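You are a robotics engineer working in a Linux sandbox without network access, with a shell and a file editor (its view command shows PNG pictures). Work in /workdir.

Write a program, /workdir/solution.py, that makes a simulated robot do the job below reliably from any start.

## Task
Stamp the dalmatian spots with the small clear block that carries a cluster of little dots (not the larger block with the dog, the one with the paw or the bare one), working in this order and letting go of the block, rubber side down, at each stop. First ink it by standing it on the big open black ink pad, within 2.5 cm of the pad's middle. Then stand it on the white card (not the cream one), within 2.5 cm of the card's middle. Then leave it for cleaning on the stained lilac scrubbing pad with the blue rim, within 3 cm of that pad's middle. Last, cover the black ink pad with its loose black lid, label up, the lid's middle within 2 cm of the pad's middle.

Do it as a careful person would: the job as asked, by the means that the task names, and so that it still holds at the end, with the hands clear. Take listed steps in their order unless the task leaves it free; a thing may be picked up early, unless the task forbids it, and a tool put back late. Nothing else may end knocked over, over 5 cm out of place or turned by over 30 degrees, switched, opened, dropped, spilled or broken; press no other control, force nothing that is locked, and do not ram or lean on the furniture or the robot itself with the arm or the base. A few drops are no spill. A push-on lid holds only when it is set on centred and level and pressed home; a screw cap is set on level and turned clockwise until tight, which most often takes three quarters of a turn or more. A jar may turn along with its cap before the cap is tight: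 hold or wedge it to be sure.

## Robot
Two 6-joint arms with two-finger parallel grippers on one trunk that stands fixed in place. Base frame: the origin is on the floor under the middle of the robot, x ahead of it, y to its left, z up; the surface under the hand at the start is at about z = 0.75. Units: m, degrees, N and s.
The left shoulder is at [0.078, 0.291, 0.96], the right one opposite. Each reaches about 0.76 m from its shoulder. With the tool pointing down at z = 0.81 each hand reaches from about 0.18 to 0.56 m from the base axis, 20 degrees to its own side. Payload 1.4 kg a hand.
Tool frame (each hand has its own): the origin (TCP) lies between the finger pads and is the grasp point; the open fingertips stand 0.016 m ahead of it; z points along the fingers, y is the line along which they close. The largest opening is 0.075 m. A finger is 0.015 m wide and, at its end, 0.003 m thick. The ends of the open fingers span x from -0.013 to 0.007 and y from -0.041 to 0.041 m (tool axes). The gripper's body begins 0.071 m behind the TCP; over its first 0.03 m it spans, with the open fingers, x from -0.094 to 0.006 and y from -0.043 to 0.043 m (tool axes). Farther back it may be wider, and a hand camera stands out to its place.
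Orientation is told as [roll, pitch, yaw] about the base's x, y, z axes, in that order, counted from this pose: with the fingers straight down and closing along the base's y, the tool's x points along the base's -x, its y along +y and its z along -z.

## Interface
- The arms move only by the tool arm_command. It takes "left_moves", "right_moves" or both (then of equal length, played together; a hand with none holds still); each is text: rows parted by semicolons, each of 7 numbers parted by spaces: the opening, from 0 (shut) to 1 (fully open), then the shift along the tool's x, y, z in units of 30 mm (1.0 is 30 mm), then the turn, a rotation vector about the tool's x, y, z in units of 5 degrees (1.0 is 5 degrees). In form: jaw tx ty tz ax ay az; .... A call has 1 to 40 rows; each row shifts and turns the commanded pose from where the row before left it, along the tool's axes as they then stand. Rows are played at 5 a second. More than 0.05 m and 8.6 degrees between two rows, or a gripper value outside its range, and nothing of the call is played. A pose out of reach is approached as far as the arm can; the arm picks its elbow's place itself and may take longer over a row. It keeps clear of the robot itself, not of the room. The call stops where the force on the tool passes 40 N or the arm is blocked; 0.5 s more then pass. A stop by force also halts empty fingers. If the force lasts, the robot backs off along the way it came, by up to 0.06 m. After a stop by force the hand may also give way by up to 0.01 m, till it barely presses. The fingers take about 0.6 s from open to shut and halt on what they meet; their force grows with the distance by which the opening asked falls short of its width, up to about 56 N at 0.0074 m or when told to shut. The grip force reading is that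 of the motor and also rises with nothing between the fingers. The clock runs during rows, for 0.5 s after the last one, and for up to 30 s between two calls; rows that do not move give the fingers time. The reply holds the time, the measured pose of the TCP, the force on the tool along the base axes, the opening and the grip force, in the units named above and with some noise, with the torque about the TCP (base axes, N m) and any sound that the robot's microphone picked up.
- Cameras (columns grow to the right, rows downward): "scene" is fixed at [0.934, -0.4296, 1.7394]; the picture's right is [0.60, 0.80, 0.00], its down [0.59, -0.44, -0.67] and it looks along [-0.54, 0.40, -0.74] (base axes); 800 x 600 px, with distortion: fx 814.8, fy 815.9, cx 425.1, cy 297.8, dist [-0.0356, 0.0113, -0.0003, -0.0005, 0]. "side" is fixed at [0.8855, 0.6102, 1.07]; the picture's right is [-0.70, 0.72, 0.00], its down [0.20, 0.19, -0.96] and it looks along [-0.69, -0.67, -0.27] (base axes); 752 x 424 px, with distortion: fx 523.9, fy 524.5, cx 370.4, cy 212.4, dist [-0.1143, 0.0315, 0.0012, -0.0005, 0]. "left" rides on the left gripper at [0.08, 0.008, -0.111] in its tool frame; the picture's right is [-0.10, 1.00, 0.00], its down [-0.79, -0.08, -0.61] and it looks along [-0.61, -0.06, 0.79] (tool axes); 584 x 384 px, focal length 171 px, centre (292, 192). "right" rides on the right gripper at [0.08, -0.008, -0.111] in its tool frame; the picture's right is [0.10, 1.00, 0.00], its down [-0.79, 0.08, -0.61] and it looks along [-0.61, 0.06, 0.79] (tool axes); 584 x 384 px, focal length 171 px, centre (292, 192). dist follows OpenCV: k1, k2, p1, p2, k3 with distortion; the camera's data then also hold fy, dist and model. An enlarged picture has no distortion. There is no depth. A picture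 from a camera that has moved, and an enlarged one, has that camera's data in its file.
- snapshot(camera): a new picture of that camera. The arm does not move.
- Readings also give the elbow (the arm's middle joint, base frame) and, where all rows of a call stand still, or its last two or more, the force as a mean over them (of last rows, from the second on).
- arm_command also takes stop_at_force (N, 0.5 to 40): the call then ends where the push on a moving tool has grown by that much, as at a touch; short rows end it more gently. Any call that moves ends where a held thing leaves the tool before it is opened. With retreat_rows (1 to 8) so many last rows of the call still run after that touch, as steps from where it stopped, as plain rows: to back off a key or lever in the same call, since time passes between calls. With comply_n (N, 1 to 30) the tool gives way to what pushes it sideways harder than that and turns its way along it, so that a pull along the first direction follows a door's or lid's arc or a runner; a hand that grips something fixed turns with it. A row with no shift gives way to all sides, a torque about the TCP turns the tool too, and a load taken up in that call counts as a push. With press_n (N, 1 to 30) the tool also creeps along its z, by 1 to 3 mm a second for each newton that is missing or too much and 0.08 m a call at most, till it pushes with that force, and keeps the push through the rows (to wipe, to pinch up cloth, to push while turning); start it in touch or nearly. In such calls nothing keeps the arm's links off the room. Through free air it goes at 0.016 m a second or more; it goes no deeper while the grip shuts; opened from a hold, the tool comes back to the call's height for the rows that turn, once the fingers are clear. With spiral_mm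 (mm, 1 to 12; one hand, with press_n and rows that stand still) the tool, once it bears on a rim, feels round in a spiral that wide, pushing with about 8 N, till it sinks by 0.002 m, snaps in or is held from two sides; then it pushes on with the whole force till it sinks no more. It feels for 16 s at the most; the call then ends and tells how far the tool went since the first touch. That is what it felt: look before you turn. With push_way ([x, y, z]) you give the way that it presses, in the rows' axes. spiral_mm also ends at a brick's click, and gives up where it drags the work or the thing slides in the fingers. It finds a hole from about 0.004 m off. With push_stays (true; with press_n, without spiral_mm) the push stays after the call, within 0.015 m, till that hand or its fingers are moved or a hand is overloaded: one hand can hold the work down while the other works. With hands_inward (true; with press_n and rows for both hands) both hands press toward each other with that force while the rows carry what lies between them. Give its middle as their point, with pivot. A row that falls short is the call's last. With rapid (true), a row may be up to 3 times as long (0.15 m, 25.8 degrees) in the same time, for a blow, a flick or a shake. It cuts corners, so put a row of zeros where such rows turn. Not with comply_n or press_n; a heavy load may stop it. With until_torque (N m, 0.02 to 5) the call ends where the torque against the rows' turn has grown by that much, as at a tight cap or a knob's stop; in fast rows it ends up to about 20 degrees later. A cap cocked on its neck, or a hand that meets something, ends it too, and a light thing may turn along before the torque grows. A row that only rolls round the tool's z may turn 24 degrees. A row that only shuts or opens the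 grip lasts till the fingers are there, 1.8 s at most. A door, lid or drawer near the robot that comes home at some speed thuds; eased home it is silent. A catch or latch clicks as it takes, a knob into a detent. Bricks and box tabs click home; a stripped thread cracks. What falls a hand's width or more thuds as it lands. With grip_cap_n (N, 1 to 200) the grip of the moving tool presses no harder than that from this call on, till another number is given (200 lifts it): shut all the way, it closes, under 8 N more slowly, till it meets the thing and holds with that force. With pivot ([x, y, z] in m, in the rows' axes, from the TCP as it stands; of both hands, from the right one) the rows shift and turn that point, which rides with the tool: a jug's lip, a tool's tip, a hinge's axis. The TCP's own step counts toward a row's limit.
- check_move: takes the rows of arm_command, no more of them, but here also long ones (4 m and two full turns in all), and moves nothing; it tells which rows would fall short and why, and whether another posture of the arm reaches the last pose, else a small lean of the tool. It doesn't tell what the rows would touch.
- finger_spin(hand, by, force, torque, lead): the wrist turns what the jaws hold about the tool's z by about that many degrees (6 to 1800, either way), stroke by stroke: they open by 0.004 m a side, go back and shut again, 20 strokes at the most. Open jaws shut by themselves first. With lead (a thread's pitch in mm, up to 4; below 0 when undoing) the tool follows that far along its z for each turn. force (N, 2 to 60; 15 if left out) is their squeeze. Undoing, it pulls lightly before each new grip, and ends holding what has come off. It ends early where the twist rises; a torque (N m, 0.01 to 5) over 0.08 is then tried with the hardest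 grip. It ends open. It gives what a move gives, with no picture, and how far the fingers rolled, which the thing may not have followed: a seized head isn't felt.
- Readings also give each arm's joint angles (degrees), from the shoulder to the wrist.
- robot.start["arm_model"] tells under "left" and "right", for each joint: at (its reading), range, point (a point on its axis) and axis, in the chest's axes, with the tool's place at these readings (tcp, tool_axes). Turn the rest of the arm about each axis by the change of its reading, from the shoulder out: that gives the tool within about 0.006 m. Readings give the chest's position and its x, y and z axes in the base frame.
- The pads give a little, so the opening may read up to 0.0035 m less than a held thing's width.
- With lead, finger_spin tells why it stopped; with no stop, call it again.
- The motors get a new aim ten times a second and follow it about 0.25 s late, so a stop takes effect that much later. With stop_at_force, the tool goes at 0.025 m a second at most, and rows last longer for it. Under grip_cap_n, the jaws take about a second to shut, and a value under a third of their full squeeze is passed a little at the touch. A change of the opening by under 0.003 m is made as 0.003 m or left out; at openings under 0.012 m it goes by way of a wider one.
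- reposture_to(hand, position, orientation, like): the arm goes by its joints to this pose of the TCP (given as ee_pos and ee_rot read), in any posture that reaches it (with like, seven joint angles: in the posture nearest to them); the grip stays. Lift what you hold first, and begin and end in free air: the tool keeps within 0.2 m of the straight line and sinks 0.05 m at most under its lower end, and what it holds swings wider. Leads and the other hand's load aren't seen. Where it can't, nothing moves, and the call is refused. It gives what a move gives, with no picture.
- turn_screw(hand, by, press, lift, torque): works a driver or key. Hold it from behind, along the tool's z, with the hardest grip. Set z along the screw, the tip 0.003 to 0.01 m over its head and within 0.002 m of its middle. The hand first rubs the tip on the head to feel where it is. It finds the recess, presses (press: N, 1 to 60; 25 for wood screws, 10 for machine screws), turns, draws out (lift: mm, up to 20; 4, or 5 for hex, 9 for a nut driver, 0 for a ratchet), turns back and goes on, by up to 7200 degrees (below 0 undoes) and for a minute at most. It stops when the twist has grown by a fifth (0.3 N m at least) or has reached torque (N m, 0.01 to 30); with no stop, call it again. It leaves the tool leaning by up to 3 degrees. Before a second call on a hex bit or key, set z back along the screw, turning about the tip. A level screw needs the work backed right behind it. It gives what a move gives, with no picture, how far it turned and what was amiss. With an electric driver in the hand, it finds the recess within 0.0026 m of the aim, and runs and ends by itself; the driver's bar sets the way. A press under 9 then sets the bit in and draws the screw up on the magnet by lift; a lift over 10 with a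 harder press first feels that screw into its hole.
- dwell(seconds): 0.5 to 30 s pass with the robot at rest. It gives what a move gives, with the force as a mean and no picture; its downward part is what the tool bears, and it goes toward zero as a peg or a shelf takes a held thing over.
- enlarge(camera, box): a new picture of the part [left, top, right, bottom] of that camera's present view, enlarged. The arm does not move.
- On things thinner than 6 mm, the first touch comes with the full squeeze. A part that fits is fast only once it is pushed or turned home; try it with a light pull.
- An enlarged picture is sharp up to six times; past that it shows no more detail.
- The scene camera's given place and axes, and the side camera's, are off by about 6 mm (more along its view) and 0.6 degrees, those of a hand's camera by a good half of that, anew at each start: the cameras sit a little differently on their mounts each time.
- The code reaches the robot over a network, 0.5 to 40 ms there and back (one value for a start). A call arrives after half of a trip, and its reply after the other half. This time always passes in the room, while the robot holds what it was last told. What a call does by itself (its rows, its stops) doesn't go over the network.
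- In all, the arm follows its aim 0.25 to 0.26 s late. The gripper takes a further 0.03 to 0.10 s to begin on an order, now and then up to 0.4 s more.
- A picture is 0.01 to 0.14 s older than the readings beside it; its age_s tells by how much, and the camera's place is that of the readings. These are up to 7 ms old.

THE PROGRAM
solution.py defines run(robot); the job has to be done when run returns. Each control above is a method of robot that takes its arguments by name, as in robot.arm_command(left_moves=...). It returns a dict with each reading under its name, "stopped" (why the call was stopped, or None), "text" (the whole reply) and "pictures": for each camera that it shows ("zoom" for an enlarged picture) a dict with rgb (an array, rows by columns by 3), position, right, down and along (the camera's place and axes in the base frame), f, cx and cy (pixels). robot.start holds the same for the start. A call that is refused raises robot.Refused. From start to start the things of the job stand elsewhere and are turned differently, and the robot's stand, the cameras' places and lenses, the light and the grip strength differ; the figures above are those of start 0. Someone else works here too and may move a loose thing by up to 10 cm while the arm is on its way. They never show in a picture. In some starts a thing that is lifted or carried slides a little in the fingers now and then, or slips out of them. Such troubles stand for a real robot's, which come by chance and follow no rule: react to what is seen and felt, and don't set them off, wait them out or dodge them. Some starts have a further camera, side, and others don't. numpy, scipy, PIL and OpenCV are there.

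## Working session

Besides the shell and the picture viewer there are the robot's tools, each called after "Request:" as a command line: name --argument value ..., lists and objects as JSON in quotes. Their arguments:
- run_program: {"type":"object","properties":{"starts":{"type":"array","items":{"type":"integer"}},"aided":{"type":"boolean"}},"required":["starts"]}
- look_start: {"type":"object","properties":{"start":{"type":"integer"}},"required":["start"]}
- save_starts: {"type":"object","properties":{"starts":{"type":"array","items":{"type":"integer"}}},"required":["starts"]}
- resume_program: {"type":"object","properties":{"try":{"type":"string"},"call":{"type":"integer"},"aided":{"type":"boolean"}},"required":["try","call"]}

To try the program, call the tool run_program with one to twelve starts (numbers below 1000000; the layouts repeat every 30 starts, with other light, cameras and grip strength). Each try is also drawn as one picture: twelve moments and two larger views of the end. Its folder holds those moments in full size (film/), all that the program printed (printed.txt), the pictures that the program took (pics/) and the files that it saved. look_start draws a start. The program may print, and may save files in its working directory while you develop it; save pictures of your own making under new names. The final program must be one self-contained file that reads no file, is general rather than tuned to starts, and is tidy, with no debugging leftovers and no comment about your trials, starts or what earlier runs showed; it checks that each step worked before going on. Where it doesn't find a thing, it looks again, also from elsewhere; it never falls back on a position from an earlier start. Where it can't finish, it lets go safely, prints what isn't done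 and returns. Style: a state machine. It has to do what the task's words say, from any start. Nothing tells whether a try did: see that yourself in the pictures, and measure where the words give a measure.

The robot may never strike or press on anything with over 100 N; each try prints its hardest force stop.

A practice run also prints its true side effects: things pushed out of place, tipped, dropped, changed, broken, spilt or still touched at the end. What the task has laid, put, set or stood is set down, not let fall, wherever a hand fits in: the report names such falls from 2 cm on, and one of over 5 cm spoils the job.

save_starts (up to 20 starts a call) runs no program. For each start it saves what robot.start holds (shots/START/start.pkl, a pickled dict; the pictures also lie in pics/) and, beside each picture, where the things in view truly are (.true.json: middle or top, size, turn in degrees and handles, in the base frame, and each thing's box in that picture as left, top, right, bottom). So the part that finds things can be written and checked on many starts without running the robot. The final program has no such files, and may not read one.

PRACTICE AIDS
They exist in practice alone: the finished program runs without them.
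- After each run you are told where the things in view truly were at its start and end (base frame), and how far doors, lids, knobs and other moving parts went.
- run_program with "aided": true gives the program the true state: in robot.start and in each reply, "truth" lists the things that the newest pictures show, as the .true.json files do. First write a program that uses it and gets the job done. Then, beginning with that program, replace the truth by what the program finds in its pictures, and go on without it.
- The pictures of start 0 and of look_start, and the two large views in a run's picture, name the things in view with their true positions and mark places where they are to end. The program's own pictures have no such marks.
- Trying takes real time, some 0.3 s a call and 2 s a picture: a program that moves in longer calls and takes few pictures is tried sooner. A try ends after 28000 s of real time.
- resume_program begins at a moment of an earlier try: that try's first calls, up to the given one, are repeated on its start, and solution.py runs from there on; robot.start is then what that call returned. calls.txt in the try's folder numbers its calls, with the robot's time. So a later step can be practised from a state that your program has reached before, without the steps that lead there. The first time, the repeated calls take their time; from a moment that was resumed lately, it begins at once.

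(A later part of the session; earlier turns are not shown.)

```bash
cd /workdir && python dev/sumry.py 014 | cut -c1-330
```

```text
014_start1 Sv.SEARCH.agcsv.agpc!RECOVER.SEARCH.agcsv.agpc!RECOVER.SEARCH.agcsv.iagcsv.ag!RECOVER.SEARCH.ag!RECOVER.SEARCH.aDRAG.a.GIVEUP Trouble: stopped in row 6 (left hand): the held thing left the tool; the commanded pose is now the measured one | Trouble: stopped in row 6 (left hand): the held thing left the tool; the comman
   0rt15:0,1 z0.777 0   1lt15:17,-9 z0.762 0   2lt15:-2,1 z0.776 0   3rt10:18,11 z0.766 15
014_start15 Sv.SEARCH.agc!RECOVER.SEARCH.agcsv.agpcsv.agpcsv.ia.iagcsv.Rv. Trouble: stopped in row 6 (right hand): the held thing left the tool; the commanded pose is now the measured one | 
   0rt30:1,1 z0.777 0   1lt45:-5,3 z0.762 1   2lt35:4,2 z0.776 0   3rt0:-1,0 z0.762 0
014_start40 Sv.SEARCH.agcsv.agpcsv.agpc!RECOVER.SEARCH.agcsv.iagcsv.agcsv.Rv. Trouble: stopped in row 6 (left hand): the held thing left the tool; the commanded pose is now the measured one | 
   0lt10:0,-1 z0.777 0   1lt10:-2,1 z0.762 0   2lt-10:10,-4 z0.776 0   3rt0:1,-1 z0.765 4   3rt0:-3,3 z0.766 4
014_start42 Sv.SEARCH.agcsv.agpcsv.agpcsv.agcsv.iagcsv.Rv. 
   0lt25:-2,-1 z0.777 0   1lt20:0,-1 z0.762 0   2lt15:-1,-1 z0.776 0   3 None   3lt20:-1,0 z0.762 0
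014_start43 Sv.SEARCH.agcsv.agpcsv.agpcsv.aDRAG.aDRAG.iagcsv.Rv. 
   0rt20:1,2 z0.777 0   1lt25:-5,2 z0.762 0   2lt20:-2,-1 z0.776 0   3rt10:1,0 z0.762 0
014_start44 Sv.SEARCH.agcsv.agpc!RECOVER.SEARCH.agc!RECOVER.SEARCH.agcsv.agpcsv.iagcsv.Rv. Trouble: stopped in row 5 (left hand): the held thing left the tool; the commanded pose is now the measured one | Trouble: stopped in row 8 (left hand): the held thing left the tool; the commanded pose is now the measured one | 
   0rt25:-2,-1 z0.777 0   1lt20:1,1 z0.762 0   2lt20:-1,1 z0.776 0   3rt0:-1,1 z0.762 0
014_start45 Sv.SEARCH.agcsv.agpcsv.agpcsv.iagcsv.Rv. 
   0rt30:-1,0 z0.777 0   1lt45:2,1 z0.762 1   2lt35:-1,0 z0.776 0   3rt0:0,0 z0.762 0
014_start49 Sv.SEARCH.agcsv.agpcsv.agpcsv.a.a.GIVEUP Not done: covering the ink pad | 
   0rt20:0,0 z0.777 0   1lt15:-1,2 z0.762 0   2lt15:-2,1 z0.776 0
014_start53 Sv.SEARCH.agcsv.agpcsv.agpcsv.aDRAG.iagcsv.Rv. 
   0rt25:-3,0 z0.777 0   1lt25:-3,3 z0.762 0   2lt25:1,2 z0.776 0   3rt10:-1,-2 z0.765 2
014_start55 Sv.SEARCH.agcsv.agpcsv.agpcsv.iag.iagcsv.Rv. 
   0lt45:-2,0 z0.777 0   1lt35:-3,3 z0.762 1   2lt35:-1,0 z0.776 0   3rt10:-1,-4 z0.765 3
```

```bash
cd /workdir && grep -n "STATE\|TRUTH\|PLAN\|load\|gap " runs/014_start1/dev.txt | awk -F: '$1>130' | sed -E 's/ \| scrub.*//; s/ scrub \[.*//' | cut -c1-200 | head -120
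```

```text
134:[126 161.1]    move right [ 0.3343 -0.1354  0.89  ] [31. 10.] err [ 5.3  0.6 -4.4] [-0.6 -0.3] lag [ 0.52 -2.12  1.38 -0.02  0.41 -0.1 ] F [3.2, 2.3, 0.1] gap 0.0667
144:[137 177.7]    move right [ 0.3  -0.35  0.97] [25. 20.] err [5.4 1.2 3.6] [-0.3  0.2] lag [-0.92 -1.01  0.28  0.92  1.04 -1.21] F [2.4, 0.0, -0.5] gap 0.0667
145:[138 181.1]    move left [0.5136 0.143  0.89  ] [-19.  10.] err [ 0.6 -0.8  0.2] [-0.2 -0.1] lag [-0.09  0.18  0.47 -0.16  0.28 -0.37] F [-3.7, 1.7, -0.5] gap 0.0667
156:[150 201.7]    move left [0.3343 0.1354 0.89  ] [-31.  10.] err [-0.4  0.  -1.2] [ 0.3 -0.1] lag [-0.3  -0.73  0.38 -0.28  0.47 -0.03] F [4.6, -2.3, 0.0] gap 0.0667
166:[161 223.8]    move left [0.3  0.35 0.97] [-25.  20.] err [ 1.6 -0.3  1.8] [-0.1  0.1] lag [ 0.31 -0.46 -0.13  0.28 -0.51  0.37] F [-0.2, 0.0, -2.2] gap 0.0667
167:[162 226.5]    move right [ 0.5386 -0.3368  0.89  ] [-4. 10.] err [ 2.9 -1.4  0.4] [-0.3 -0.2] lag [ 0.2  -0.93  2.47 -1.1   0.16  0.02] F [-10.3, 1.5, -1.0] gap 0.0667
178:[174 242.4]    move right [ 0.3303 -0.336   0.89  ] [-8. 10.] err [ 5.5  1.9 -0.8] [0.1 0.4] lag [-0.85 -1.49  1.15  0.12  0.66 -0.48] F [3.4, 0.3, -0.5] gap 0.0667
189:[186 258.6]    move right [ 0.3  -0.35  0.97] [25. 20.] err [3.1 0.6 0.2] [-0.4 -0.2] lag [-0.87 -0.86 -0.19  0.88  0.94 -1.09] F [1.6, 0.4, -1.4] gap 0.0667
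190:[187 261.3]    move left [0.5386 0.3368 0.89  ] [ 4. 10.] err [1.1 0.  1.4] [-0.2  0.2] lag [-0.21  0.83 -0.41  0.51  0.4  -0.41] F [-7.4, 0.6, -0.8] gap 0.0667
201:[199 279.8]    move left [0.3303 0.336  0.89  ] [ 8. 10.] err [-1.9 -0.2 -1.6] [0.2 0.2] lag [-0.02 -0.07 -0.3   0.05  0.49 -0.16] F [2.9, -1.0, 1.0] gap 0.0667
212:[210 279.8] STATE search -> plan pad -0.0 -2.7 -0.7 | lid -1.7 -4.6 -0.2
213:[210 279.8] STATE plan -> approach pad -0.0 -2.7 -0.7 | lid -1.7 -4.6 -0.2
214:[210 279.8]    PLAN 1 Transfer left tilt 15 pick [0.4793 0.0772 0.7721 4.1913 0.2618] ('card', array([0., 0.]), np.float64(1.1780972450961724))
215:[211 301.1]    move left [0.4793 0.0772 0.8271] [240.  15.] err [-0.9  1.7  1. ] [ 0.  -0.6] lag [-0.11  0.98 -0.91  0.54 -0.47  0.11] F [-5.6, 3.4, 0.0] gap 0.0667
224:[219 301.1] STATE approach -> grasp pad -0.1 -2.8 -0.7 | lid -1.9 -4.7 -0.2
225:[220 308.6]    move left [0.4793 0.0772 0.7971] [240.  15.] err [ 0.5 -0.3  0.7] [-0.1 -0.1] lag [-0.05  0.56  0.8  -0.66 -0.39  0.17] F [0.1, 0.3, 1.0] gap 0.0667
234:[229 315.4]    move left [0.4793 0.0772 0.7921] [240.  15.] err [ 0.2 -1.1 -1.1] [-0.1 -0. ] lag [ 0.15  0.33  0.75 -0.43 -0.37  0.26] F [0.9, -0.7, 1.6] gap 0.0667
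235:[230 316.8]    move left [0.4793 0.0772 0.7721] [240.  15.] err [ 0.1 -0.5 -0.6] [-0.  0.] lag [ 0.19  0.56  0.47 -0.28 -0.4   0.27] F [-0.4, 0.1, 2.9] gap 0.0667
236:[232 320.6]    gap left 0.0428 27.8 [0.4795 0.0762 0.7719] F [0.8, -0.7, 0.9]
237:[232 320.6]    load block [  3.7  -0.7 -21.9] 0.1
238:[232 320.6] STATE grasp -> carry pad -1.2 -1.8 1.3 | lid -2.0 -4.8 -0.2
239:[232 320.6]    TRUTH pad [0.405, 0.036, 0.757] -27.0 0 lid [0.33, -0.291, 0.755] -90.0 0
240:[233 322.4]    move left [0.4795 0.0762 0.8049] [-120.   15.] err [-0.9  1.2 -2.4] [0.  0.1] lag [ 0.01 -0.85 -0.64  0.42 -0.12  0.01] F [-2.5, 1.5, -1.9] gap 0.0428
241:[234 326.7]    move left [0.5299 0.1091 0.8049] [-23.  15.] err [-1.9 -0.6 -1.9] [-0.1 -0.7] lag [ 0.2   0.31 -0.21 -0.04  0.32 -0.27] F [-5.2, 2.0, 0.3] gap 0.0425
243:[235 326.7] STATE carry -> set_down pad -1.2 -1.8 1.3 | lid -2.0 -4.8 -0.2
244:[235 326.7]    TRUTH pad [0.405, 0.036, 0.757] -27.0 0 lid [0.33, -0.291, 0.755] -90.0 0
245:[236 328.2]    move left [0.5286 0.1104 0.7882] [-23.  15.] err [-1.   0.1 -2. ] [-0.1 -0.2] lag [ 0.17  0.5   0.29 -0.31  0.41 -0.28] F [-0.6, -0.7, 0.0] gap 0.0425
247:[238 329.9]    move left [0.5285 0.1105 0.7702] [-23.  15.] err [-1.4  0.2  0.6] [-0.  -0.3] lag [ 0.15  0.79  0.35 -0.69  0.45 -0.25] F [-1.0, -0.4, 2.3] gap 0.0425
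248:[240 332.7]    gap left 0.0667 0.1 [0.5272 0.1098 0.7715] F [-0.5, -0.1, 0.1]
249:[241 334.5]    move left [0.5272 0.1098 0.8258] [-23.  15.] err [ 1.1  0.3 -2.2] [-0.1 -0.1] lag [-0.01 -1.07 -0.15  0.45  0.1  -0.16] F [2.2, -0.7, -1.8] gap 0.0667
250:[241 334.5] STATE set_down -> verify pad -1.2 -1.8 1.3 | lid -2.0 -4.8 -0.2
251:[241 334.5]    TRUTH pad [0.405, 0.036, 0.757] -27.0 0 lid [0.33, -0.291, 0.755] -90.0 0
255:[244 334.5] STATE verify -> plan pad -5.3 -0.5 1.3 | lid -5.3 -3.7 -0.1
256:[244 334.5] STATE plan -> approach pad -5.3 -0.5 1.3 | lid -5.3 -3.7 -0.1
257:[244 334.5]    PLAN 2 Transfer left tilt 15 pick [ 0.5393  0.1045  0.7724 -0.4756  0.2618] ('scrub', array([0., 0.]), np.float64(6.021385919380437))
258:[245 337.1]    move left [0.5393 0.1045 0.8274] [-27.  15.] err [ 2.1 -0.3  0.5] [-0.2  0.4] lag [-0.12  0.59 -0.26  0.67 -0.17  0.01] F [2.2, -0.9, 1.8] gap 0.0667
261:[247 337.1] STATE approach -> grasp pad -5.3 -0.4 1.3 | lid -5.4 -3.6 -0.1
262:[248 339.7]    move left [0.5394 0.1045 0.7974] [-28.  15.] err [ 0.7  0.4 -0.4] [0.1 0.3] lag [-0.18  0.86 -0.05  0.18 -0.33  0.09] F [-0.1, -0.3, 2.3] gap 0.0667
265:[251 341.8]    move left [0.5394 0.1044 0.7924] [-27.  15.] err [ 1.5 -0.8 -0.7] [-0.1  0.2] lag [-0.15  0.37  0.18  0.08 -0.34 -0.16] F [2.3, -0.2, 1.7] gap 0.0667
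266:[252 342.9]    corr left [0.5394 0.1044 0.7924] [-27.  15.] err [-1.5  0.  -3.9] [-0.2 -0.3] lag [-0.09 -0.49 -0.35  0.47 -0.3  -0.26] F [1.7, 0.5, -1.4] gap 0.0667
267:[253 344.0]    corr left [0.5394 0.1044 0.7924] [-27.  15.] err [-2.1  0.4 -2.1] [-0.2 -0.5] lag [-0.08 -0.59 -0.47  0.26 -0.17 -0.4 ] F [-1.3, 1.7, -1.6] gap 0.0667
268:[254 345.2]    corr left [0.5394 0.1044 0.7924] [-27.  15.] err [ 1.4 -1.3  0.8] [0.1 0.3] lag [-0.04 -0.64 -0.14 -0.09  0.13 -0.21] F [0.9, 0.4, -0.1] gap 0.0667
269:[255 346.3]    corr left [0.5394 0.1044 0.7924] [-27.  15.] err [-1.5  0.2 -2.5] [-0.1 -0.1] lag [-0.03 -0.46 -0.7   0.55  0.2   0.03] F [0.5, -1.2, -0.9] gap 0.0667
270:[256 347.5]    corr left [0.5394 0.1044 0.7924] [-27.  15.] err [-0.6  0.2  0.9] [-0.1 -0.1] lag [-0.06  0.46 -0.55  0.3   0.29 -0.07] F [-4.1, 2.1, -0.5] gap 0.0667
271:[257 349.0]    move left [0.5394 0.1044 0.7724] [-27.  15.] err [-0.6 -1.  -1.2] [-0.2  0. ] lag [ 0.09  0.66  0.15 -0.05  0.18 -0.15] F [-0.8, 0.8, 1.4] gap 0.0667
272:[258 350.1]    corr left [0.5394 0.1044 0.7724] [-27.  15.] err [-0.5  0.3 -1.1] [ 0.2 -0.1] lag [ 0.05  0.66 -0.42  0.34  0.15  0.01] F [-4.9, 2.1, -0.2] gap 0.0667
273:[260 353.8]    gap left 0.0418 27.5 [0.5399 0.1033 0.7726] F [5.4, -2.7, 0.8]
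274:[260 353.8]    load block [  3.5   0.7 -22.3] -0.1
275:[260 353.8] STATE grasp -> press pad -5.3 -0.4 1.3 | lid -5.4 -3.6 -0.1
276:[260 353.8]    TRUTH pad [0.405, 0.036, 0.757] -27.0 0 lid [0.33, -0.291, 0.755] -90.0 0
278:[262 357.5] STATE press -> carry pad -5.3 -0.4 1.3 | lid -5.4 -3.6 -0.1
279:[263 359.6] STATE carry RAISED Interrupted('stopped in row 6 (left hand): the held thing left the tool; the commanded pose is now the measured one')
280:[265 362.3]    gap left 0.0 0.1 [0.5388 0.1033 0.801 ] F [-2.0, 1.2, -1.0]
281:[266 364.2]    gap left 0.0667 0.0 [0.5389 0.1033 0.801 ] F [-0.6, 0.1, -0.8]
282:[267 365.8]    move left [0.5389 0.1033 0.85  ] [-27.  15.] err [-0.8  0.7 -2. ] [-0.2 -0.3] lag [ 0.01 -0.71 -0.75  0.48  0.11 -0.07] F [-0.6, 0.9, -1.7] gap 0.0667
283:[267 365.8] STATE recover -> plan pad -5.3 -0.4 1.3 | lid -5.4 -3.6 -0.1
284:[267 365.8]    TRUTH pad [0.405, 0.036, 0.757] -27.0 0 lid [0.33, -0.291, 0.755] -90.0 0
285:[267 365.8] STATE plan -> search pad -5.3 -0.4 1.3 | lid -5.4 -3.6 -0.1
289:[271 365.8] STATE search -> plan pad -4.8 -0.8 -0.1 | lid -5.4 -3.5 -0.1
290:[271 365.8] STATE plan -> approach pad -4.8 -0.8 -0.1 | lid -5.4 -3.5 -0.1
291:[271 365.8]    PLAN 2 Transfer left tilt 15 pick [ 0.5361  0.1056  0.7724 -0.5061  0.2618] ('scrub', array([0., 0.]), np.float64(6.021385919380437))
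292:[272 368.8]    move left [0.5361 0.1056 0.8274] [-29.  15.] err [-2.1  0.3 -5.8] [ 0.1 -0.5] lag [ 0.13 -0.95 -0.34  0.15 -0.24  0.39] F [7.0, -3.1, -0.6] gap 0.0667
295:[274 368.8] STATE approach -> grasp pad -4.8 -0.8 -0.1 | lid -5.4 -3.4 -0.1
296:[275 371.7]    move left [0.5358 0.1055 0.7974] [-28.  15.] err [-2.  -0.7 -2.5] [-0.2 -0.1] lag [ 0.26  0.81 -0.43  0.21 -0.07 -0.24] F [0.5, 0.2, 1.0] gap 0.0667
299:[278 373.4]    move left [0.5358 0.1055 0.7924] [-28.  15.] err [ 0.3 -1.3  1. ] [-0.1  0.2] lag [ 0.34  0.81 -0.29 -0.26  0.06 -0.21] F [-9.4, 4.4, 0.5] gap 0.0667
300:[279 374.9]    move left [0.5358 0.1055 0.7724] [-28.  15.] err [ 0.9 -1.   0.7] [0.1 0.3] lag [ 0.34  0.77  0.36 -0.09  0.1  -0.01] F [0.7, -1.0, 2.2] gap 0.0667
301:[281 378.6]    gap left 0.0418 28.0 [0.5364 0.1034 0.7735] F [0.1, -0.7, 0.7]
302:[281 378.6]    load block [  2.9   1.6 -23.2] 0.1
303:[281 378.6] STATE grasp -> carry pad -4.8 -0.8 -0.1 | lid -5.4 -3.5 -0.1
304:[281 378.6]    TRUTH pad [0.405, 0.036, 0.757] -27.0 0 lid [0.33, -0.291, 0.755] -90.0 0
305:[282 380.4]    move left [0.5364 0.1034 0.8062] [-28.  15.] err [-2.1  0.9 -5.8] [-0.  -0.9] lag [ 0.09 -1.45 -0.21  0.05  0.15 -0.11] F [-1.0, -0.3, -2.3] gap 0.0418
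306:[283 381.5]    corr left [0.5364 0.1034 0.8062] [-28.  15.] err [-0.5 -0.  -1.8] [-0.  0.] lag [ 0.08 -1.12 -0.26  0.29  0.24 -0.1 ] F [6.8, -3.2, -1.5] gap 0.0418
307:[284 385.2]    move left [0.3442 0.2673 0.8062] [355.  15.] err [-1.4 -1.2 -1.1] [-0.3 -0.2] lag [ 0.32 -0.67  0.23 -0.36  0.33 -0.24] F [3.0, -1.1, -0.6] gap 0.0418
309:[285 385.2] STATE carry -> set_down pad -4.8 -0.8 -0.3 | lid -5.4 -3.4 -0.1
310:[285 385.2]    TRUTH pad [0.405, 0.036, 0.757] -27.0 0 lid [0.33, -0.291, 0.755] -90.0 0
311:[286 386.5]    move left [0.3427 0.2679 0.803 ] [355.  15.] err [-2.   0.2 -2.9] [-0.1 -0.5] lag [ 0.26  0.15 -0.33 -0.19  0.25 -0.3 ] F [-2.1, 0.6, -0.6] gap 0.0418
313:[288 388.1]    move left [0.3425 0.268  0.785 ] [355.  15.] err [-3.3  0.   3.2] [ 0.3 -0.6] lag [ 0.18  1.44  0.5  -1.8   0.35 -0.01] F [-2.6, -0.1, 8.7] gap 0.0418
314:[290 391.0]    gap left 0.0667 0.2 [0.3394 0.2676 0.7889] F [0.7, -0.4, 2.2]
315:[291 392.8]    move left [0.3394 0.2676 0.8433] [-5. 14.] err [ 0.1  1.  -0.4] [ 0.  -0.3] lag [-0.25 -0.81 -0.37  0.31  0.26 -0.29] F [0.6, -0.4, -1.5] gap 0.0667
316:[291 392.8] STATE set_down -> verify pad -4.8 -0.8 -0.4 | lid -5.4 -3.4 -0.1
317:[291 392.8]    TRUTH pad [0.405, 0.036, 0.757] -27.0 0 lid [0.33, -0.291, 0.755] -90.0 0
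321:[294 392.8] STATE verify -> plan pad -4.6 -0.9 -0.6 | lid -5.2 -3.5 -0.1
322:[294 392.8] STATE plan -> sight pad -4.6 -0.9 -0.6 | lid -5.2 -3.5 -0.1
323:[294 392.8]    PLAN 3 Transfer right tilt 10 pick [ 0.3247 -0.2982  0.7695  1.5694  0.1745] ('pad', array([0., 0.]), np.float64(0.0))
324:[295 395.2]    move left [0.3  0.35 0.97] [-25.  20.] err [0.6 0.6 0.1] [-0.2 -0.3] lag [ 0.08 -0.47 -0.65  0.58 -0.37 -0.08] F [-1.5, -1.4, -3.5] gap 0.0667
325:[296 399.4]    move right [0.3971 0.0368 0.8301] [-28.  10.] err [ 4.7 -1.5 -4.6] [-0.4  0.4] lag [ 0.55 -0.97  1.8  -0.68  0.55  0.34] F [-2.4, -2.6, -0.9] gap 0.0747
326:[297 401.3]    move right [0.3971 0.0368 0.7971] [-28.  10.] err [ 5.7 -0.3 -4.4] [-0.5  0.4] lag [ 0.62 -0.9   2.42 -0.96  0.77  0.12] F [2.8, 2.1, 1.4] gap 0.0747
328:[298 401.3] STATE sight -> approach pad -4.5 -0.9 -0.4 | lid -5.2 -3.4 -0.1
329:[299 403.0]    move right [0.4031 0.0353 0.82  ] [-28.  11.] err [ 2.9  0.9 -8.6] [-0.  -0.1] lag [ 0.57 -3.11  2.18 -0.65  0.73  0.13] F [1.1, 1.1, -2.1] gap 0.0747
330:[300 408.2]    move right [ 0.3248 -0.2981  0.8245] [90. 10.] err [ 1.7 -1.2 -1.4] [-0.4 -0.1] lag [ 0.04 -1.7   0.97  0.61  0.68 -0.4 ] F [4.0, 0.7, -0.6] gap 0.0747
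332:[301 408.2] STATE approach -> grasp pad -4.5 -1.0 -0.4 | lid -5.2 -3.6 -0.1
333:[302 410.0]    move right [ 0.3248 -0.2983  0.7867] [90. 10.] err [ 3.8 -0.6 -3.7] [-0.3 -0.3] lag [-0.15 -0.66  1.17  0.22  0.74 -0.64] F [0.3, -0.4, 1.6] gap 0.0747
334:[303 411.1]    corr right [ 0.3248 -0.2983  0.7867] [90. 10.] err [ 1.5 -0.5 -3.1] [-0.3 -0.4] lag [-0.28 -1.64  1.31  0.2   0.83 -0.86] F [1.8, 0.0, -0.4] gap 0.0747
336:[305 412.4]    move right [ 0.3248 -0.2983  0.7817] [90. 10.] err [ 6.4 -1.6  1. ] [-0.3 -0.6] lag [-0.24 -1.22  1.35 -0.13  0.95 -0.61] F [0.7, 0.7, -0.7] gap 0.0747
337:[306 413.5]    corr right [ 0.3248 -0.2983  0.7817] [90. 10.] err [ 4.  -2.3  0. ] [-0.4 -0.6] lag [-0.13 -1.56  1.    0.46  0.74 -0.67] F [3.6, 0.6, -1.5] gap 0.0747
338:[307 414.7]    corr right [ 0.3248 -0.2983  0.7817] [90. 10.] err [ 1.3 -1.9  0.1] [-0.1 -0.6] lag [-0.14 -1.71  1.11  0.35  0.74 -0.58] F [1.3, 0.6, -1.1] gap 0.0747
339:[308 415.8]    corr right [ 0.3248 -0.2983  0.7817] [90. 10.] err [ 1.2 -2.1  0.3] [-0.2 -0.6] lag [-0.08 -1.84  1.34  0.27  0.75 -0.71] F [2.1, 0.7, -1.4] gap 0.0747
340:[309 416.9]    corr right [ 0.3248 -0.2983  0.7817] [90. 10.] err [ 1.2 -2.1  0.3] [-0.1 -0.6] lag [-0.04 -1.95  1.35  0.18  0.75 -0.65] F [3.7, -0.2, -1.2] gap 0.0747
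341:[310 418.1]    corr right [ 0.3248 -0.2983  0.7817] [90. 10.] err [ 1.2 -1.5  0.3] [-0.  -0.6] lag [-0.11 -1.95  1.35  0.09  0.75 -0.71] F [3.1, -0.9, -1.2] gap 0.0747
342:[311 419.2]    corr right [ 0.3248 -0.2983  0.7817] [90. 10.] err [ 0.8 -2.1  0.3] [-0.1 -0.6] lag [-0.05 -1.95  1.35 -0.1   0.75 -0.71] F [0.6, 0.6, -1.0] gap 0.0747
343:[312 420.6]    move right [ 0.3248 -0.2983  0.7695] [90. 10.] err [ 2.6 -2.1 -1.9] [ 0.2 -0.6] lag [ 0.04 -0.39  1.39 -0.72  0.88 -0.44] F [-0.2, 0.7, 4.5] gap 0.0747
344:[313 421.7]    corr right [ 0.3248 -0.2983  0.7695] [90. 10.] err [ 2.8 -2.3 -1.7] [-0.1 -0.5] lag [ 0.22 -1.2   1.3  -0.88  0.65  0.14] F [0.6, -0.2, 0.3] gap 0.0747
345:[314 422.8]    corr right [ 0.3248 -0.2983  0.7695] [90. 10.] err [ 5.8 -0.7 -0.8] [-0.1 -0.5] lag [ 0.07 -1.67  1.23 -0.26  0.78 -0.11] F [3.6, -0.5, -1.0] gap 0.0747
346:[315 424.0]    corr right [ 0.3248 -0.2983  0.7695] [90. 10.] err [ 2.5 -0.8 -0.1] [-0.1 -0.5] lag [-0.03 -1.67  1.17  0.02  0.73 -0.3 ] F [2.0, -0.3, 0.2] gap 0.0747
347:[316 425.1]    corr right [ 0.3248 -0.2983  0.7695] [90. 10.] err [ 2.6 -0.9  0.1] [-0.1 -0.5] lag [-0.11 -1.86  1.28  0.03  0.75 -0.49] F [2.2, -1.0, -1.9] gap 0.0747
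348:[318 428.4]    gap right 0.0654 17.0 [ 0.3326 -0.3011  0.7687] F [-0.1, 0.0, -0.1]
349:[318 428.4]    load lid [  6.4   7.9 -18.7] 0.6
350:[318 428.4] STATE grasp -> carry pad -4.5 -1.0 -0.4 | lid -13.2 -2.6 -0.2
351:[318 428.4]    TRUTH pad [0.405, 0.036, 0.757] -27.0 0 lid [0.338, -0.292, 0.756] -90.0 0
352:[319 430.1]    move right [ 0.3326 -0.3011  0.8017] [89.  9.] err [ 5.2  0.4 -3. ] [-0.1  0. ] lag [ 0.02 -1.91  0.43  0.98  0.61 -0.48] F [0.8, 0.9, -2.3] gap 0.0654
353:[320 435.3]    move right [0.3944 0.0395 0.8017] [-27.  10.] err [ 7.8 -1.8 -5.4] [-0.5  0.3] lag [ 0.68 -1.51  2.53 -0.83  0.36  0.37] F [-2.4, -2.4, -0.4] gap 0.0654
355:[321 435.3] STATE carry -> set_down pad -4.5 -1.0 -0.4 | lid -88.2 -329.6 -63.2
356:[321 435.3]    TRUTH pad [0.405, 0.036, 0.757] -27.0 0 lid [0.413, 0.035, 0.784] 153.0 1
357:[322 436.7]    move right [0.395  0.0381 0.7903] [-27.  10.] err [ 8.4 -0.5 -2. ] [-0.5  0.5] lag [ 0.7  -2.37  3.31 -1.49  0.73  0.43] F [2.4, 2.1, 0.0] gap 0.0654
358:[323 437.9]    corr right [0.395  0.0381 0.7903] [-27.  10.] err [14.7  3.7  2.3] [-0.9  0.9] lag [ 0.6  -1.96  2.38 -0.78  0.74  0.27] F [0.6, 1.7, -0.6] gap 0.0654
359:[324 439.0]    corr right [0.395  0.0381 0.7903] [-27.  10.] err [20.   7.4  8.4] [-0.7  1.2] lag [ 0.56 -1.96  2.74 -1.38  0.71  0.05] F [-3.3, -2.2, -0.5] gap 0.0654
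360:[325 440.1]    corr right [0.395  0.0381 0.7903] [-27.  10.] err [26.6 13.3 15.5] [-0.7  1.7] lag [ 0.51 -1.98  2.96 -1.04  0.63  0.12] F [4.5, 4.7, 0.4] gap 0.0654
363:[328 440.1]    load lid [ 11.2   1.2 -18.7] 1.0
364:[329 442.5]    move right [0.3886 0.041  0.7833] [-28.  10.] err [10.4  0.4  1. ] [-0.3  0.4] lag [ 0.9  -1.81  2.17 -0.75  0.58  0.73] F [-1.4, -0.8, -0.3] gap 0.0651
365:[330 443.6]    corr right [0.3886 0.041  0.7833] [-28.  10.] err [10.  -1.4  2.3] [-0.7  0.3] lag [ 0.55 -2.    1.75 -0.58  0.72  0.47] F [-2.1, -3.4, -0.5] gap 0.0651
```

View /workdir/runs/014_start49/film.png

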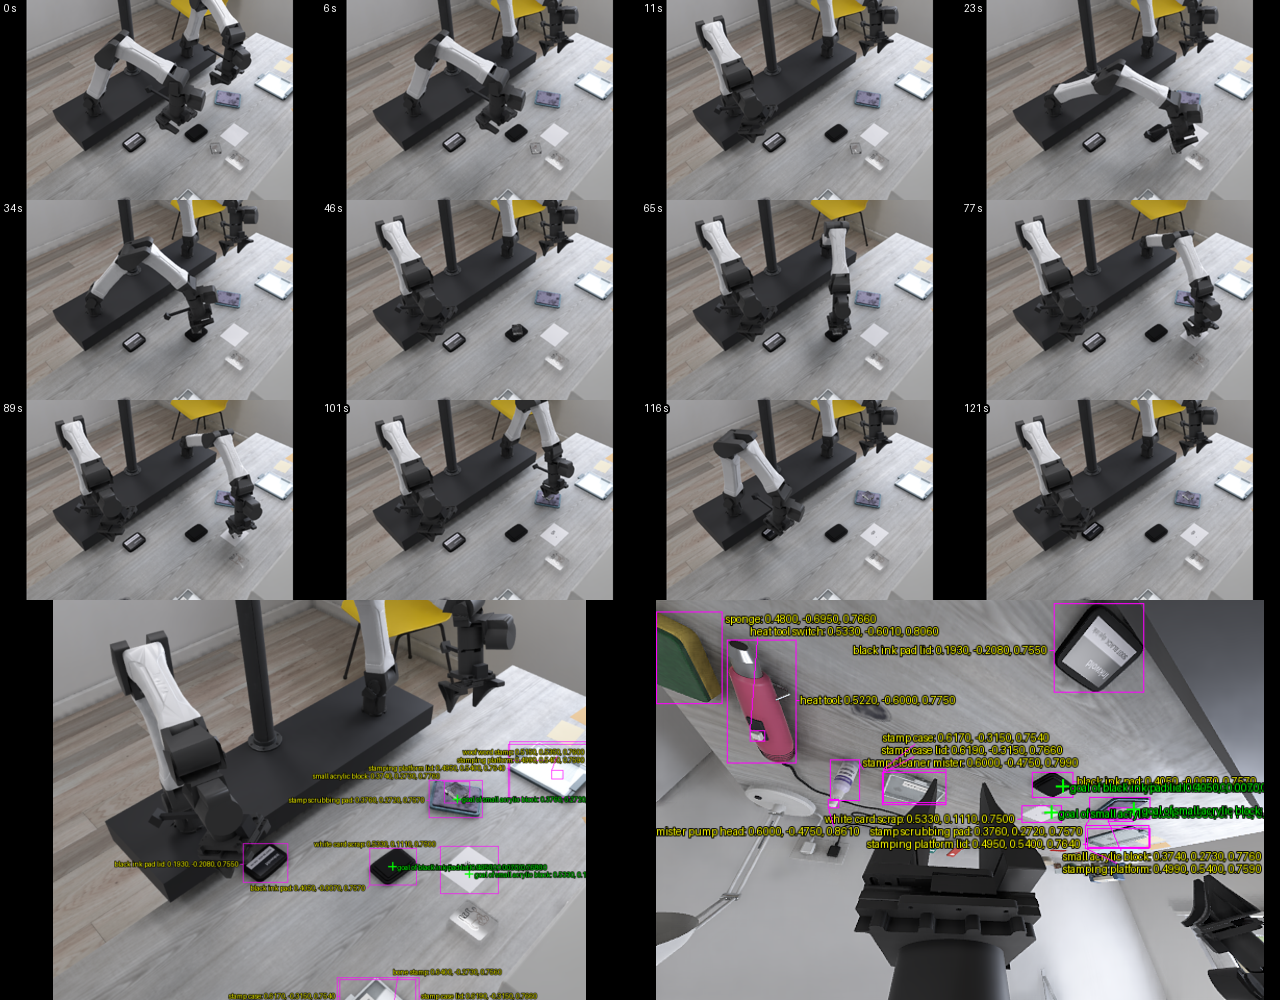

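```bash
cd /workdir && tail -22 runs/014_start49/dev.txt | cut -c1-220; ls runs/014_start49/film; grep -n "STATE\|TRUTH" runs/014_start1/dev.txt | sed -n 12,32p | sed -E 's/ pad .* block/ block/' | cut -c1-200
```

```text
[ 99 105.5] STATE plan -> approach pad -0.3 -0.7 -0.1 | lid -1.4 -0.7 0.1 | scrub -1.8 2.2 -0.3 | card -0.6 -1.2 0.3 | block -3.4 2.6 -0.1
[ 99 105.5]    PLAN 3 Drag right tilt 0 pick [ 0.2431 -0.2446  0.7689  1.3107  0.    ] (array([0.03, 0.  ]),)
[100 108.7]    move left [0.3  0.35 0.97] [-25.  20.] err [-0.6 -3.6 -1.2] [ 0.2 -0.5] lag [ 0.94 -0.33 -0.95  0.7  -0.58  1.15] F [-0.7, -0.5, -2.3] gap 0.0666
[101 111.6]    move right [ 0.2431 -0.2446  0.8239] [75.  0.] err [-2.  -0.3 -1.1] [-0.3 -0. ] lag [-0.02  0.77 -0.07 -0.05 -0.23 -0.69] F [1.4, -1.0, 1.6] gap 0.0372
[102 111.6]    view 52 right lid True pad -0.3 -0.7 -0.1 | lid 8.4 -7.0 -0.2 | scrub -1.8 2.2 -0.3 | card -0.7 -1.3 0.3 | block -3.4 2.6 -0.1
[102 111.6] STATE approach -> plan pad -0.3 -0.7 -0.1 | lid 8.4 -7.0 -0.2 | scrub -1.8 2.2 -0.3 | card -0.7 -1.3 0.3 | block -3.4 2.6 -0.1
[103 111.6] STATE plan -> approach pad -0.3 -0.7 -0.1 | lid 9.4 -7.0 -0.2 | scrub -1.8 2.2 -0.3 | card -0.7 -1.3 0.3 | block -3.4 2.6 -0.1
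[103 111.6]    PLAN 3 Drag right tilt -10 pick [ 0.2021 -0.2151  0.7678  0.0843 -0.1745] (array([ 0.06, -0.03]),)
[104 115.8]    move right [ 0.2021 -0.2151  0.8228] [  5. -10.] err [-0.3 -1.2 -1. ] [ 0.3 -0.1] lag [-0.03 -0.67  0.36  0.38  0.37  0.63] F [1.8, 2.2, -1.2] gap 0.0372
[105 115.8]    view 54 right lid False pad -0.3 -0.7 -0.1 | lid 9.1 -7.3 -0.1 | scrub -1.6 2.0 -0.3 | card -1.0 -0.7 0.4 | block -3.2 2.5 -0.1
[106 115.8]    patt 56 right lid  False 0 0.17 
[107 115.8]    view 57 scene lid None pad -1.0 0.2 -0.4 | lid 9.2 -7.3 -0.1 | scrub -1.9 2.7 -0.4 | card -0.9 0.3 -0.1 | block -3.5 3.1 -0.1
[108 115.8]    patt 59 scene lid  False 0 0.59 
[109 115.8]    view 60 left lid True pad -0.9 0.1 -0.4 | lid -3.8 -0.7 -0.9 | scrub -1.8 2.6 -0.4 | card -0.9 0.4 0.0 | block -3.4 3.0 -0.1
[109 115.8] STATE approach -> plan pad -0.9 0.1 -0.4 | lid -3.8 -0.7 -0.9 | scrub -1.8 2.6 -0.4 | card -0.9 0.4 0.0 | block -3.4 3.0 -0.1
[110 115.8] STATE plan -> give_up pad -0.9 0.1 -0.4 | lid -3.8 -0.7 -0.9 | scrub -1.8 2.6 -0.4 | card -0.9 0.4 0.0 | block -3.4 3.0 -0.1
[111 119.1]    move right [ 0.2014 -0.2165  0.84  ] [  5. -10.] err [ 1.2  0.4 -0.2] [-0.2 -0. ] lag [-0.01 -0.92 -0.21  0.43  0.37  0.22] F [0.0, 0.2, -2.2] gap 0.0372
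[112 121.4]    move right [ 0.3  -0.35  0.97] [25. 20.] err [-1.3 -0.5 -2.1] [ 0.2 -0.2] lag [ 0.1   0.72 -0.89  0.45  0.09  0.27] F [-3.0, 2.7, -1.8] gap 0.0372
[112 121.4] STATE give_up -> None pad -0.9 0.1 -0.4 | lid -3.8 -0.7 -0.9 | scrub -1.8 2.6 -0.4 | card -0.9 0.4 0.0 | block -3.4 3.0 -0.1
[112 121.4] END pad -0.9 0.1 -0.4 | lid -3.8 -0.7 -0.9 | scrub -1.8 2.6 -0.4 | card -0.9 0.4 0.0 | block -3.4 3.0 -0.1
[112 121.4] mounts {'left': array([ 0.0019,  0.0002, -0.0063, -0.0014, -0.0016, -0.0006]), 'right': array([ 0.0042,  0.0008, -0.0014,  0.0028,  0.0005, -0.0006])}
[112 121.4] arms {'left': array([ 0.0076, -0.0255,  0.0107, -0.0009, -0.0308, -0.0113,  0.0011,  0.0053, -0.0062, -0.0003,  0.001 ,  0.0003, -0.0135, -0.0035, -0.0036]), 'right': array([ 0.0014, -0.0173,  0.0088,  0.0186
00_0s.png
01_6s.png
02_11s.png
03_23s.png
04_34s.png
05_46s.png
06_65s.png
07_77s.png
08_89s.png
09_101s.png
10_116s.png
11_121s.png
54:[ 47  46.3] STATE verify -> plan block 0.3 -3.9 -0.1
55:[ 47  46.3] STATE plan -> approach block 0.3 -3.9 -0.1
61:[ 51  54.3] STATE approach -> grasp block 0.2 -2.7 -0.5
71:[ 60  66.1] STATE grasp -> press block 1.2 -2.5 -0.4
72:[ 60  66.1]    TRUTH block [0.404, 0.039, 0.777] -39.0 0
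74:[ 62  69.3] STATE press -> carry block 1.2 -2.5 -0.4
76:[ 64  73.8] STATE carry RAISED Interrupted('stopped in row 6 (left hand): the held thing left the tool; the commanded pose is now the measured one')
80:[ 68  80.0] STATE recover -> plan pad 1.0 -1.8 -0.1 | lid -1.3 -4.1 -0.0 | scrub 0.2 -0.6 0.1 | card 1.0 -2.6 -0.5
81:[ 68  80.0]    TRUTH block [0.462, 0.065, 0.765] -31.0 12
82:[ 68  80.0] STATE plan -> search pad 1.0 -1.8 -0.1 | lid -1.3 -4.1 -0.0 | scrub 0.2 -0.6 0.1 | card 1.0 -2.6 -0.5
212:[210 279.8] STATE search -> plan block 15.0 8.3 1.1
213:[210 279.8] STATE plan -> approach block 15.0 8.3 1.1
224:[219 301.1] STATE approach -> grasp block 15.0 8.3 1.1
238:[232 320.6] STATE grasp -> carry block 11.0 13.3 5.1
239:[232 320.6]    TRUTH block [0.466, 0.06, 0.765] -35.0 12
243:[235 326.7] STATE carry -> set_down block -71.0 -25.7 89.1
244:[235 326.7]    TRUTH block [0.548, 0.099, 0.797] 61.0 12
250:[241 334.5] STATE set_down -> verify block -19.4 8.2 5.3
251:[241 334.5]    TRUTH block [0.55, 0.101, 0.762] 62.0 0
255:[244 334.5] STATE verify -> plan block -6.7 1.5 0.7
256:[244 334.5] STATE plan -> approach block -6.7 1.5 0.7
```

```bash
cd /workdir && sed -n 76,132p runs/014_start1/dev.txt | grep -v "gap\|TRUTH" | cut -c1-60 | tr '\n' ';' ; sed -n 215,233p runs/014_start1/dev.txt | cut -c1-60 | tr '\n' ';'
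```

```text
[ 64  73.8] STATE carry RAISED Interrupted('stopped in row 6;[ 68  80.0] STATE recover -> plan pad 1.0 -1.8 -0.1 | lid -1;[ 68  80.0] STATE plan -> search pad 1.0 -1.8 -0.1 | lid -1.;[ 69  80.0]    view 34 left None None pad 0.4 -1.9 -0.4 | li;[ 70  80.0]    view 35 scene None None pad -0.0 -2.7 -0.5 | ;[ 72  80.0]    patt 37 left block  False 3 0.41 ;[ 74  80.0]    patt 39 scene block  False 3 0.45 ;[ 76  87.4]    view 40 left None None pad 0.2 -2.8 -0.6 | li;[ 77  87.4]    view 41 right None None pad 0.1 -2.8 -0.6 | l;[ 78  87.4]    view 42 scene None None pad -0.0 -2.8 -0.7 | ;[ 79  87.4]    view 43 side None None pad -0.1 -2.8 -0.7 | l;[ 81  87.4]    patt 45 scene block  False 3 0.32 ;[ 82  87.4]    patt 46 scene block  False 3 0.5 ;[ 83  87.4]    patt 47 scene block  False 3 0 ;[ 84  87.4]    patt 48 scene block  False 3 0.39 ;[ 85  87.4]    patt 49 scene block  False 3 0 ;[ 86  87.4]    patt 50 scene block  False 3 0.34 ;[ 87  87.4]    patt 51 scene block  False 3 0 ;[ 88  87.4]    patt 52 scene block  False 3 0 ;[ 89  87.4]    patt 53 scene block  False 3 0 ;[ 90  87.4]    patt 54 scene block  False 3 0 ;[ 91  87.4]    patt 55 scene block  False 3 0 ;[ 93  87.4]    patt 57 side block  False 3 0.18 ;[ 94  87.4]    patt 58 side block  False 3 0.68 ;[ 95  87.4]    patt 59 side block  False 3 0 ;[ 96  87.4]    patt 60 side block  False 3 0.22 ;[ 97  87.4]    patt 61 side block  False 3 0.54 ;[ 98  87.4]    patt 62 side block  False 3 0 ;[ 99  87.4]    patt 63 side block  False 3 0 ;[100  87.4]    patt 64 side block  False 3 0 ;[101  87.4]    patt 65 side block  False 3 0 ;[103 122.0]    view 66 left None None pad -0.1 -2.7 -0.6 | l;[105 122.0]    patt 68 left block  False 3 0.47 ;[106 122.0]    patt 69 left block  False 3 0.38 ;[107 122.0]    patt 70 left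 block  False 3 0 ;[108 122.0]    patt 71 left block  False 3 0.36 ;[109 122.0]    patt 72 left block  False 3 0 ;[110 122.0]    patt 73 left block  False 3 0.46 ;[111 122.0]    patt 74 left block  False 3 0 ;[112 122.0]    patt 75 left block  False 3 0 ;[115 144.6]    view 76 right None None pad -0.1 -2.7 -0.6 | ;[117 144.6]    patt 78 right block  False 3 0 ;[118 144.6]    patt 79 right block  False 3 0.55 ;[119 144.6]    patt 80 right block  False 3 0 ;[120 144.6]    patt 81 right block  False 3 0.3 ;[121 144.6]    patt 82 right block  False 3 0 ;[122 144.6]    patt 83 right block  False 3 0.39 ;[123 144.6]    patt 84 right block  False 3 0 ;[124 144.6]    patt 85 right block  False 3 0 ;[211 301.1]    move left [0.4793 0.0772 0.8271] [240.  15.] ;[212 301.1]    view 162 left block None pad -0.1 -2.8 -0.7 |;[213 301.1]    patt 164 left block  False 3 0.17 ;[214 301.1]    view 165 scene block None pad -0.2 -2.8 -0.7 ;[215 301.1]    patt 167 scene block  False 3 0.55 ;[216 301.1]    view 168 right block None pad -0.1 -2.8 -0.7 ;[217 301.1]    patt 170 right block  False 3 0.55 ;[218 301.1]    view 171 side block None pad -0.1 -2.8 -0.7 |;[219 301.1]    patt 173 side block  False 3 0.32 ;[219 301.1] STATE approach -> grasp pad -0.1 -2.8 -0.7 | lid;[220 308.6]    move left [0.4793 0.0772 0.7971] [240.  15.] ;[221 308.6]    view 174 left block None pad -0.1 -2.8 -0.7 |;[222 308.6]    patt 176 left block  False 3 0.32 ;[223 308.6]    view 177 scene block None pad -0.3 -2.8 -0.7 ;[224 308.6]    patt 179 scene block  False 3 0 ;[225 308.6]    view 180 right block None pad -0.2 -2.8 -0.7 ;[226 308.6]    patt 182 right block  False 3 0.26 ;[227 308.6]    view 183 side block None pad -0.2 -2.8 -0.7 |;[228 308.6]    patt 185 side block  False 3 0.33 ;
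```

```bash
cd /workdir && python dev/views.py 014_start1 raw 37 39 68 164 176 173
```

```text
(no output)
```

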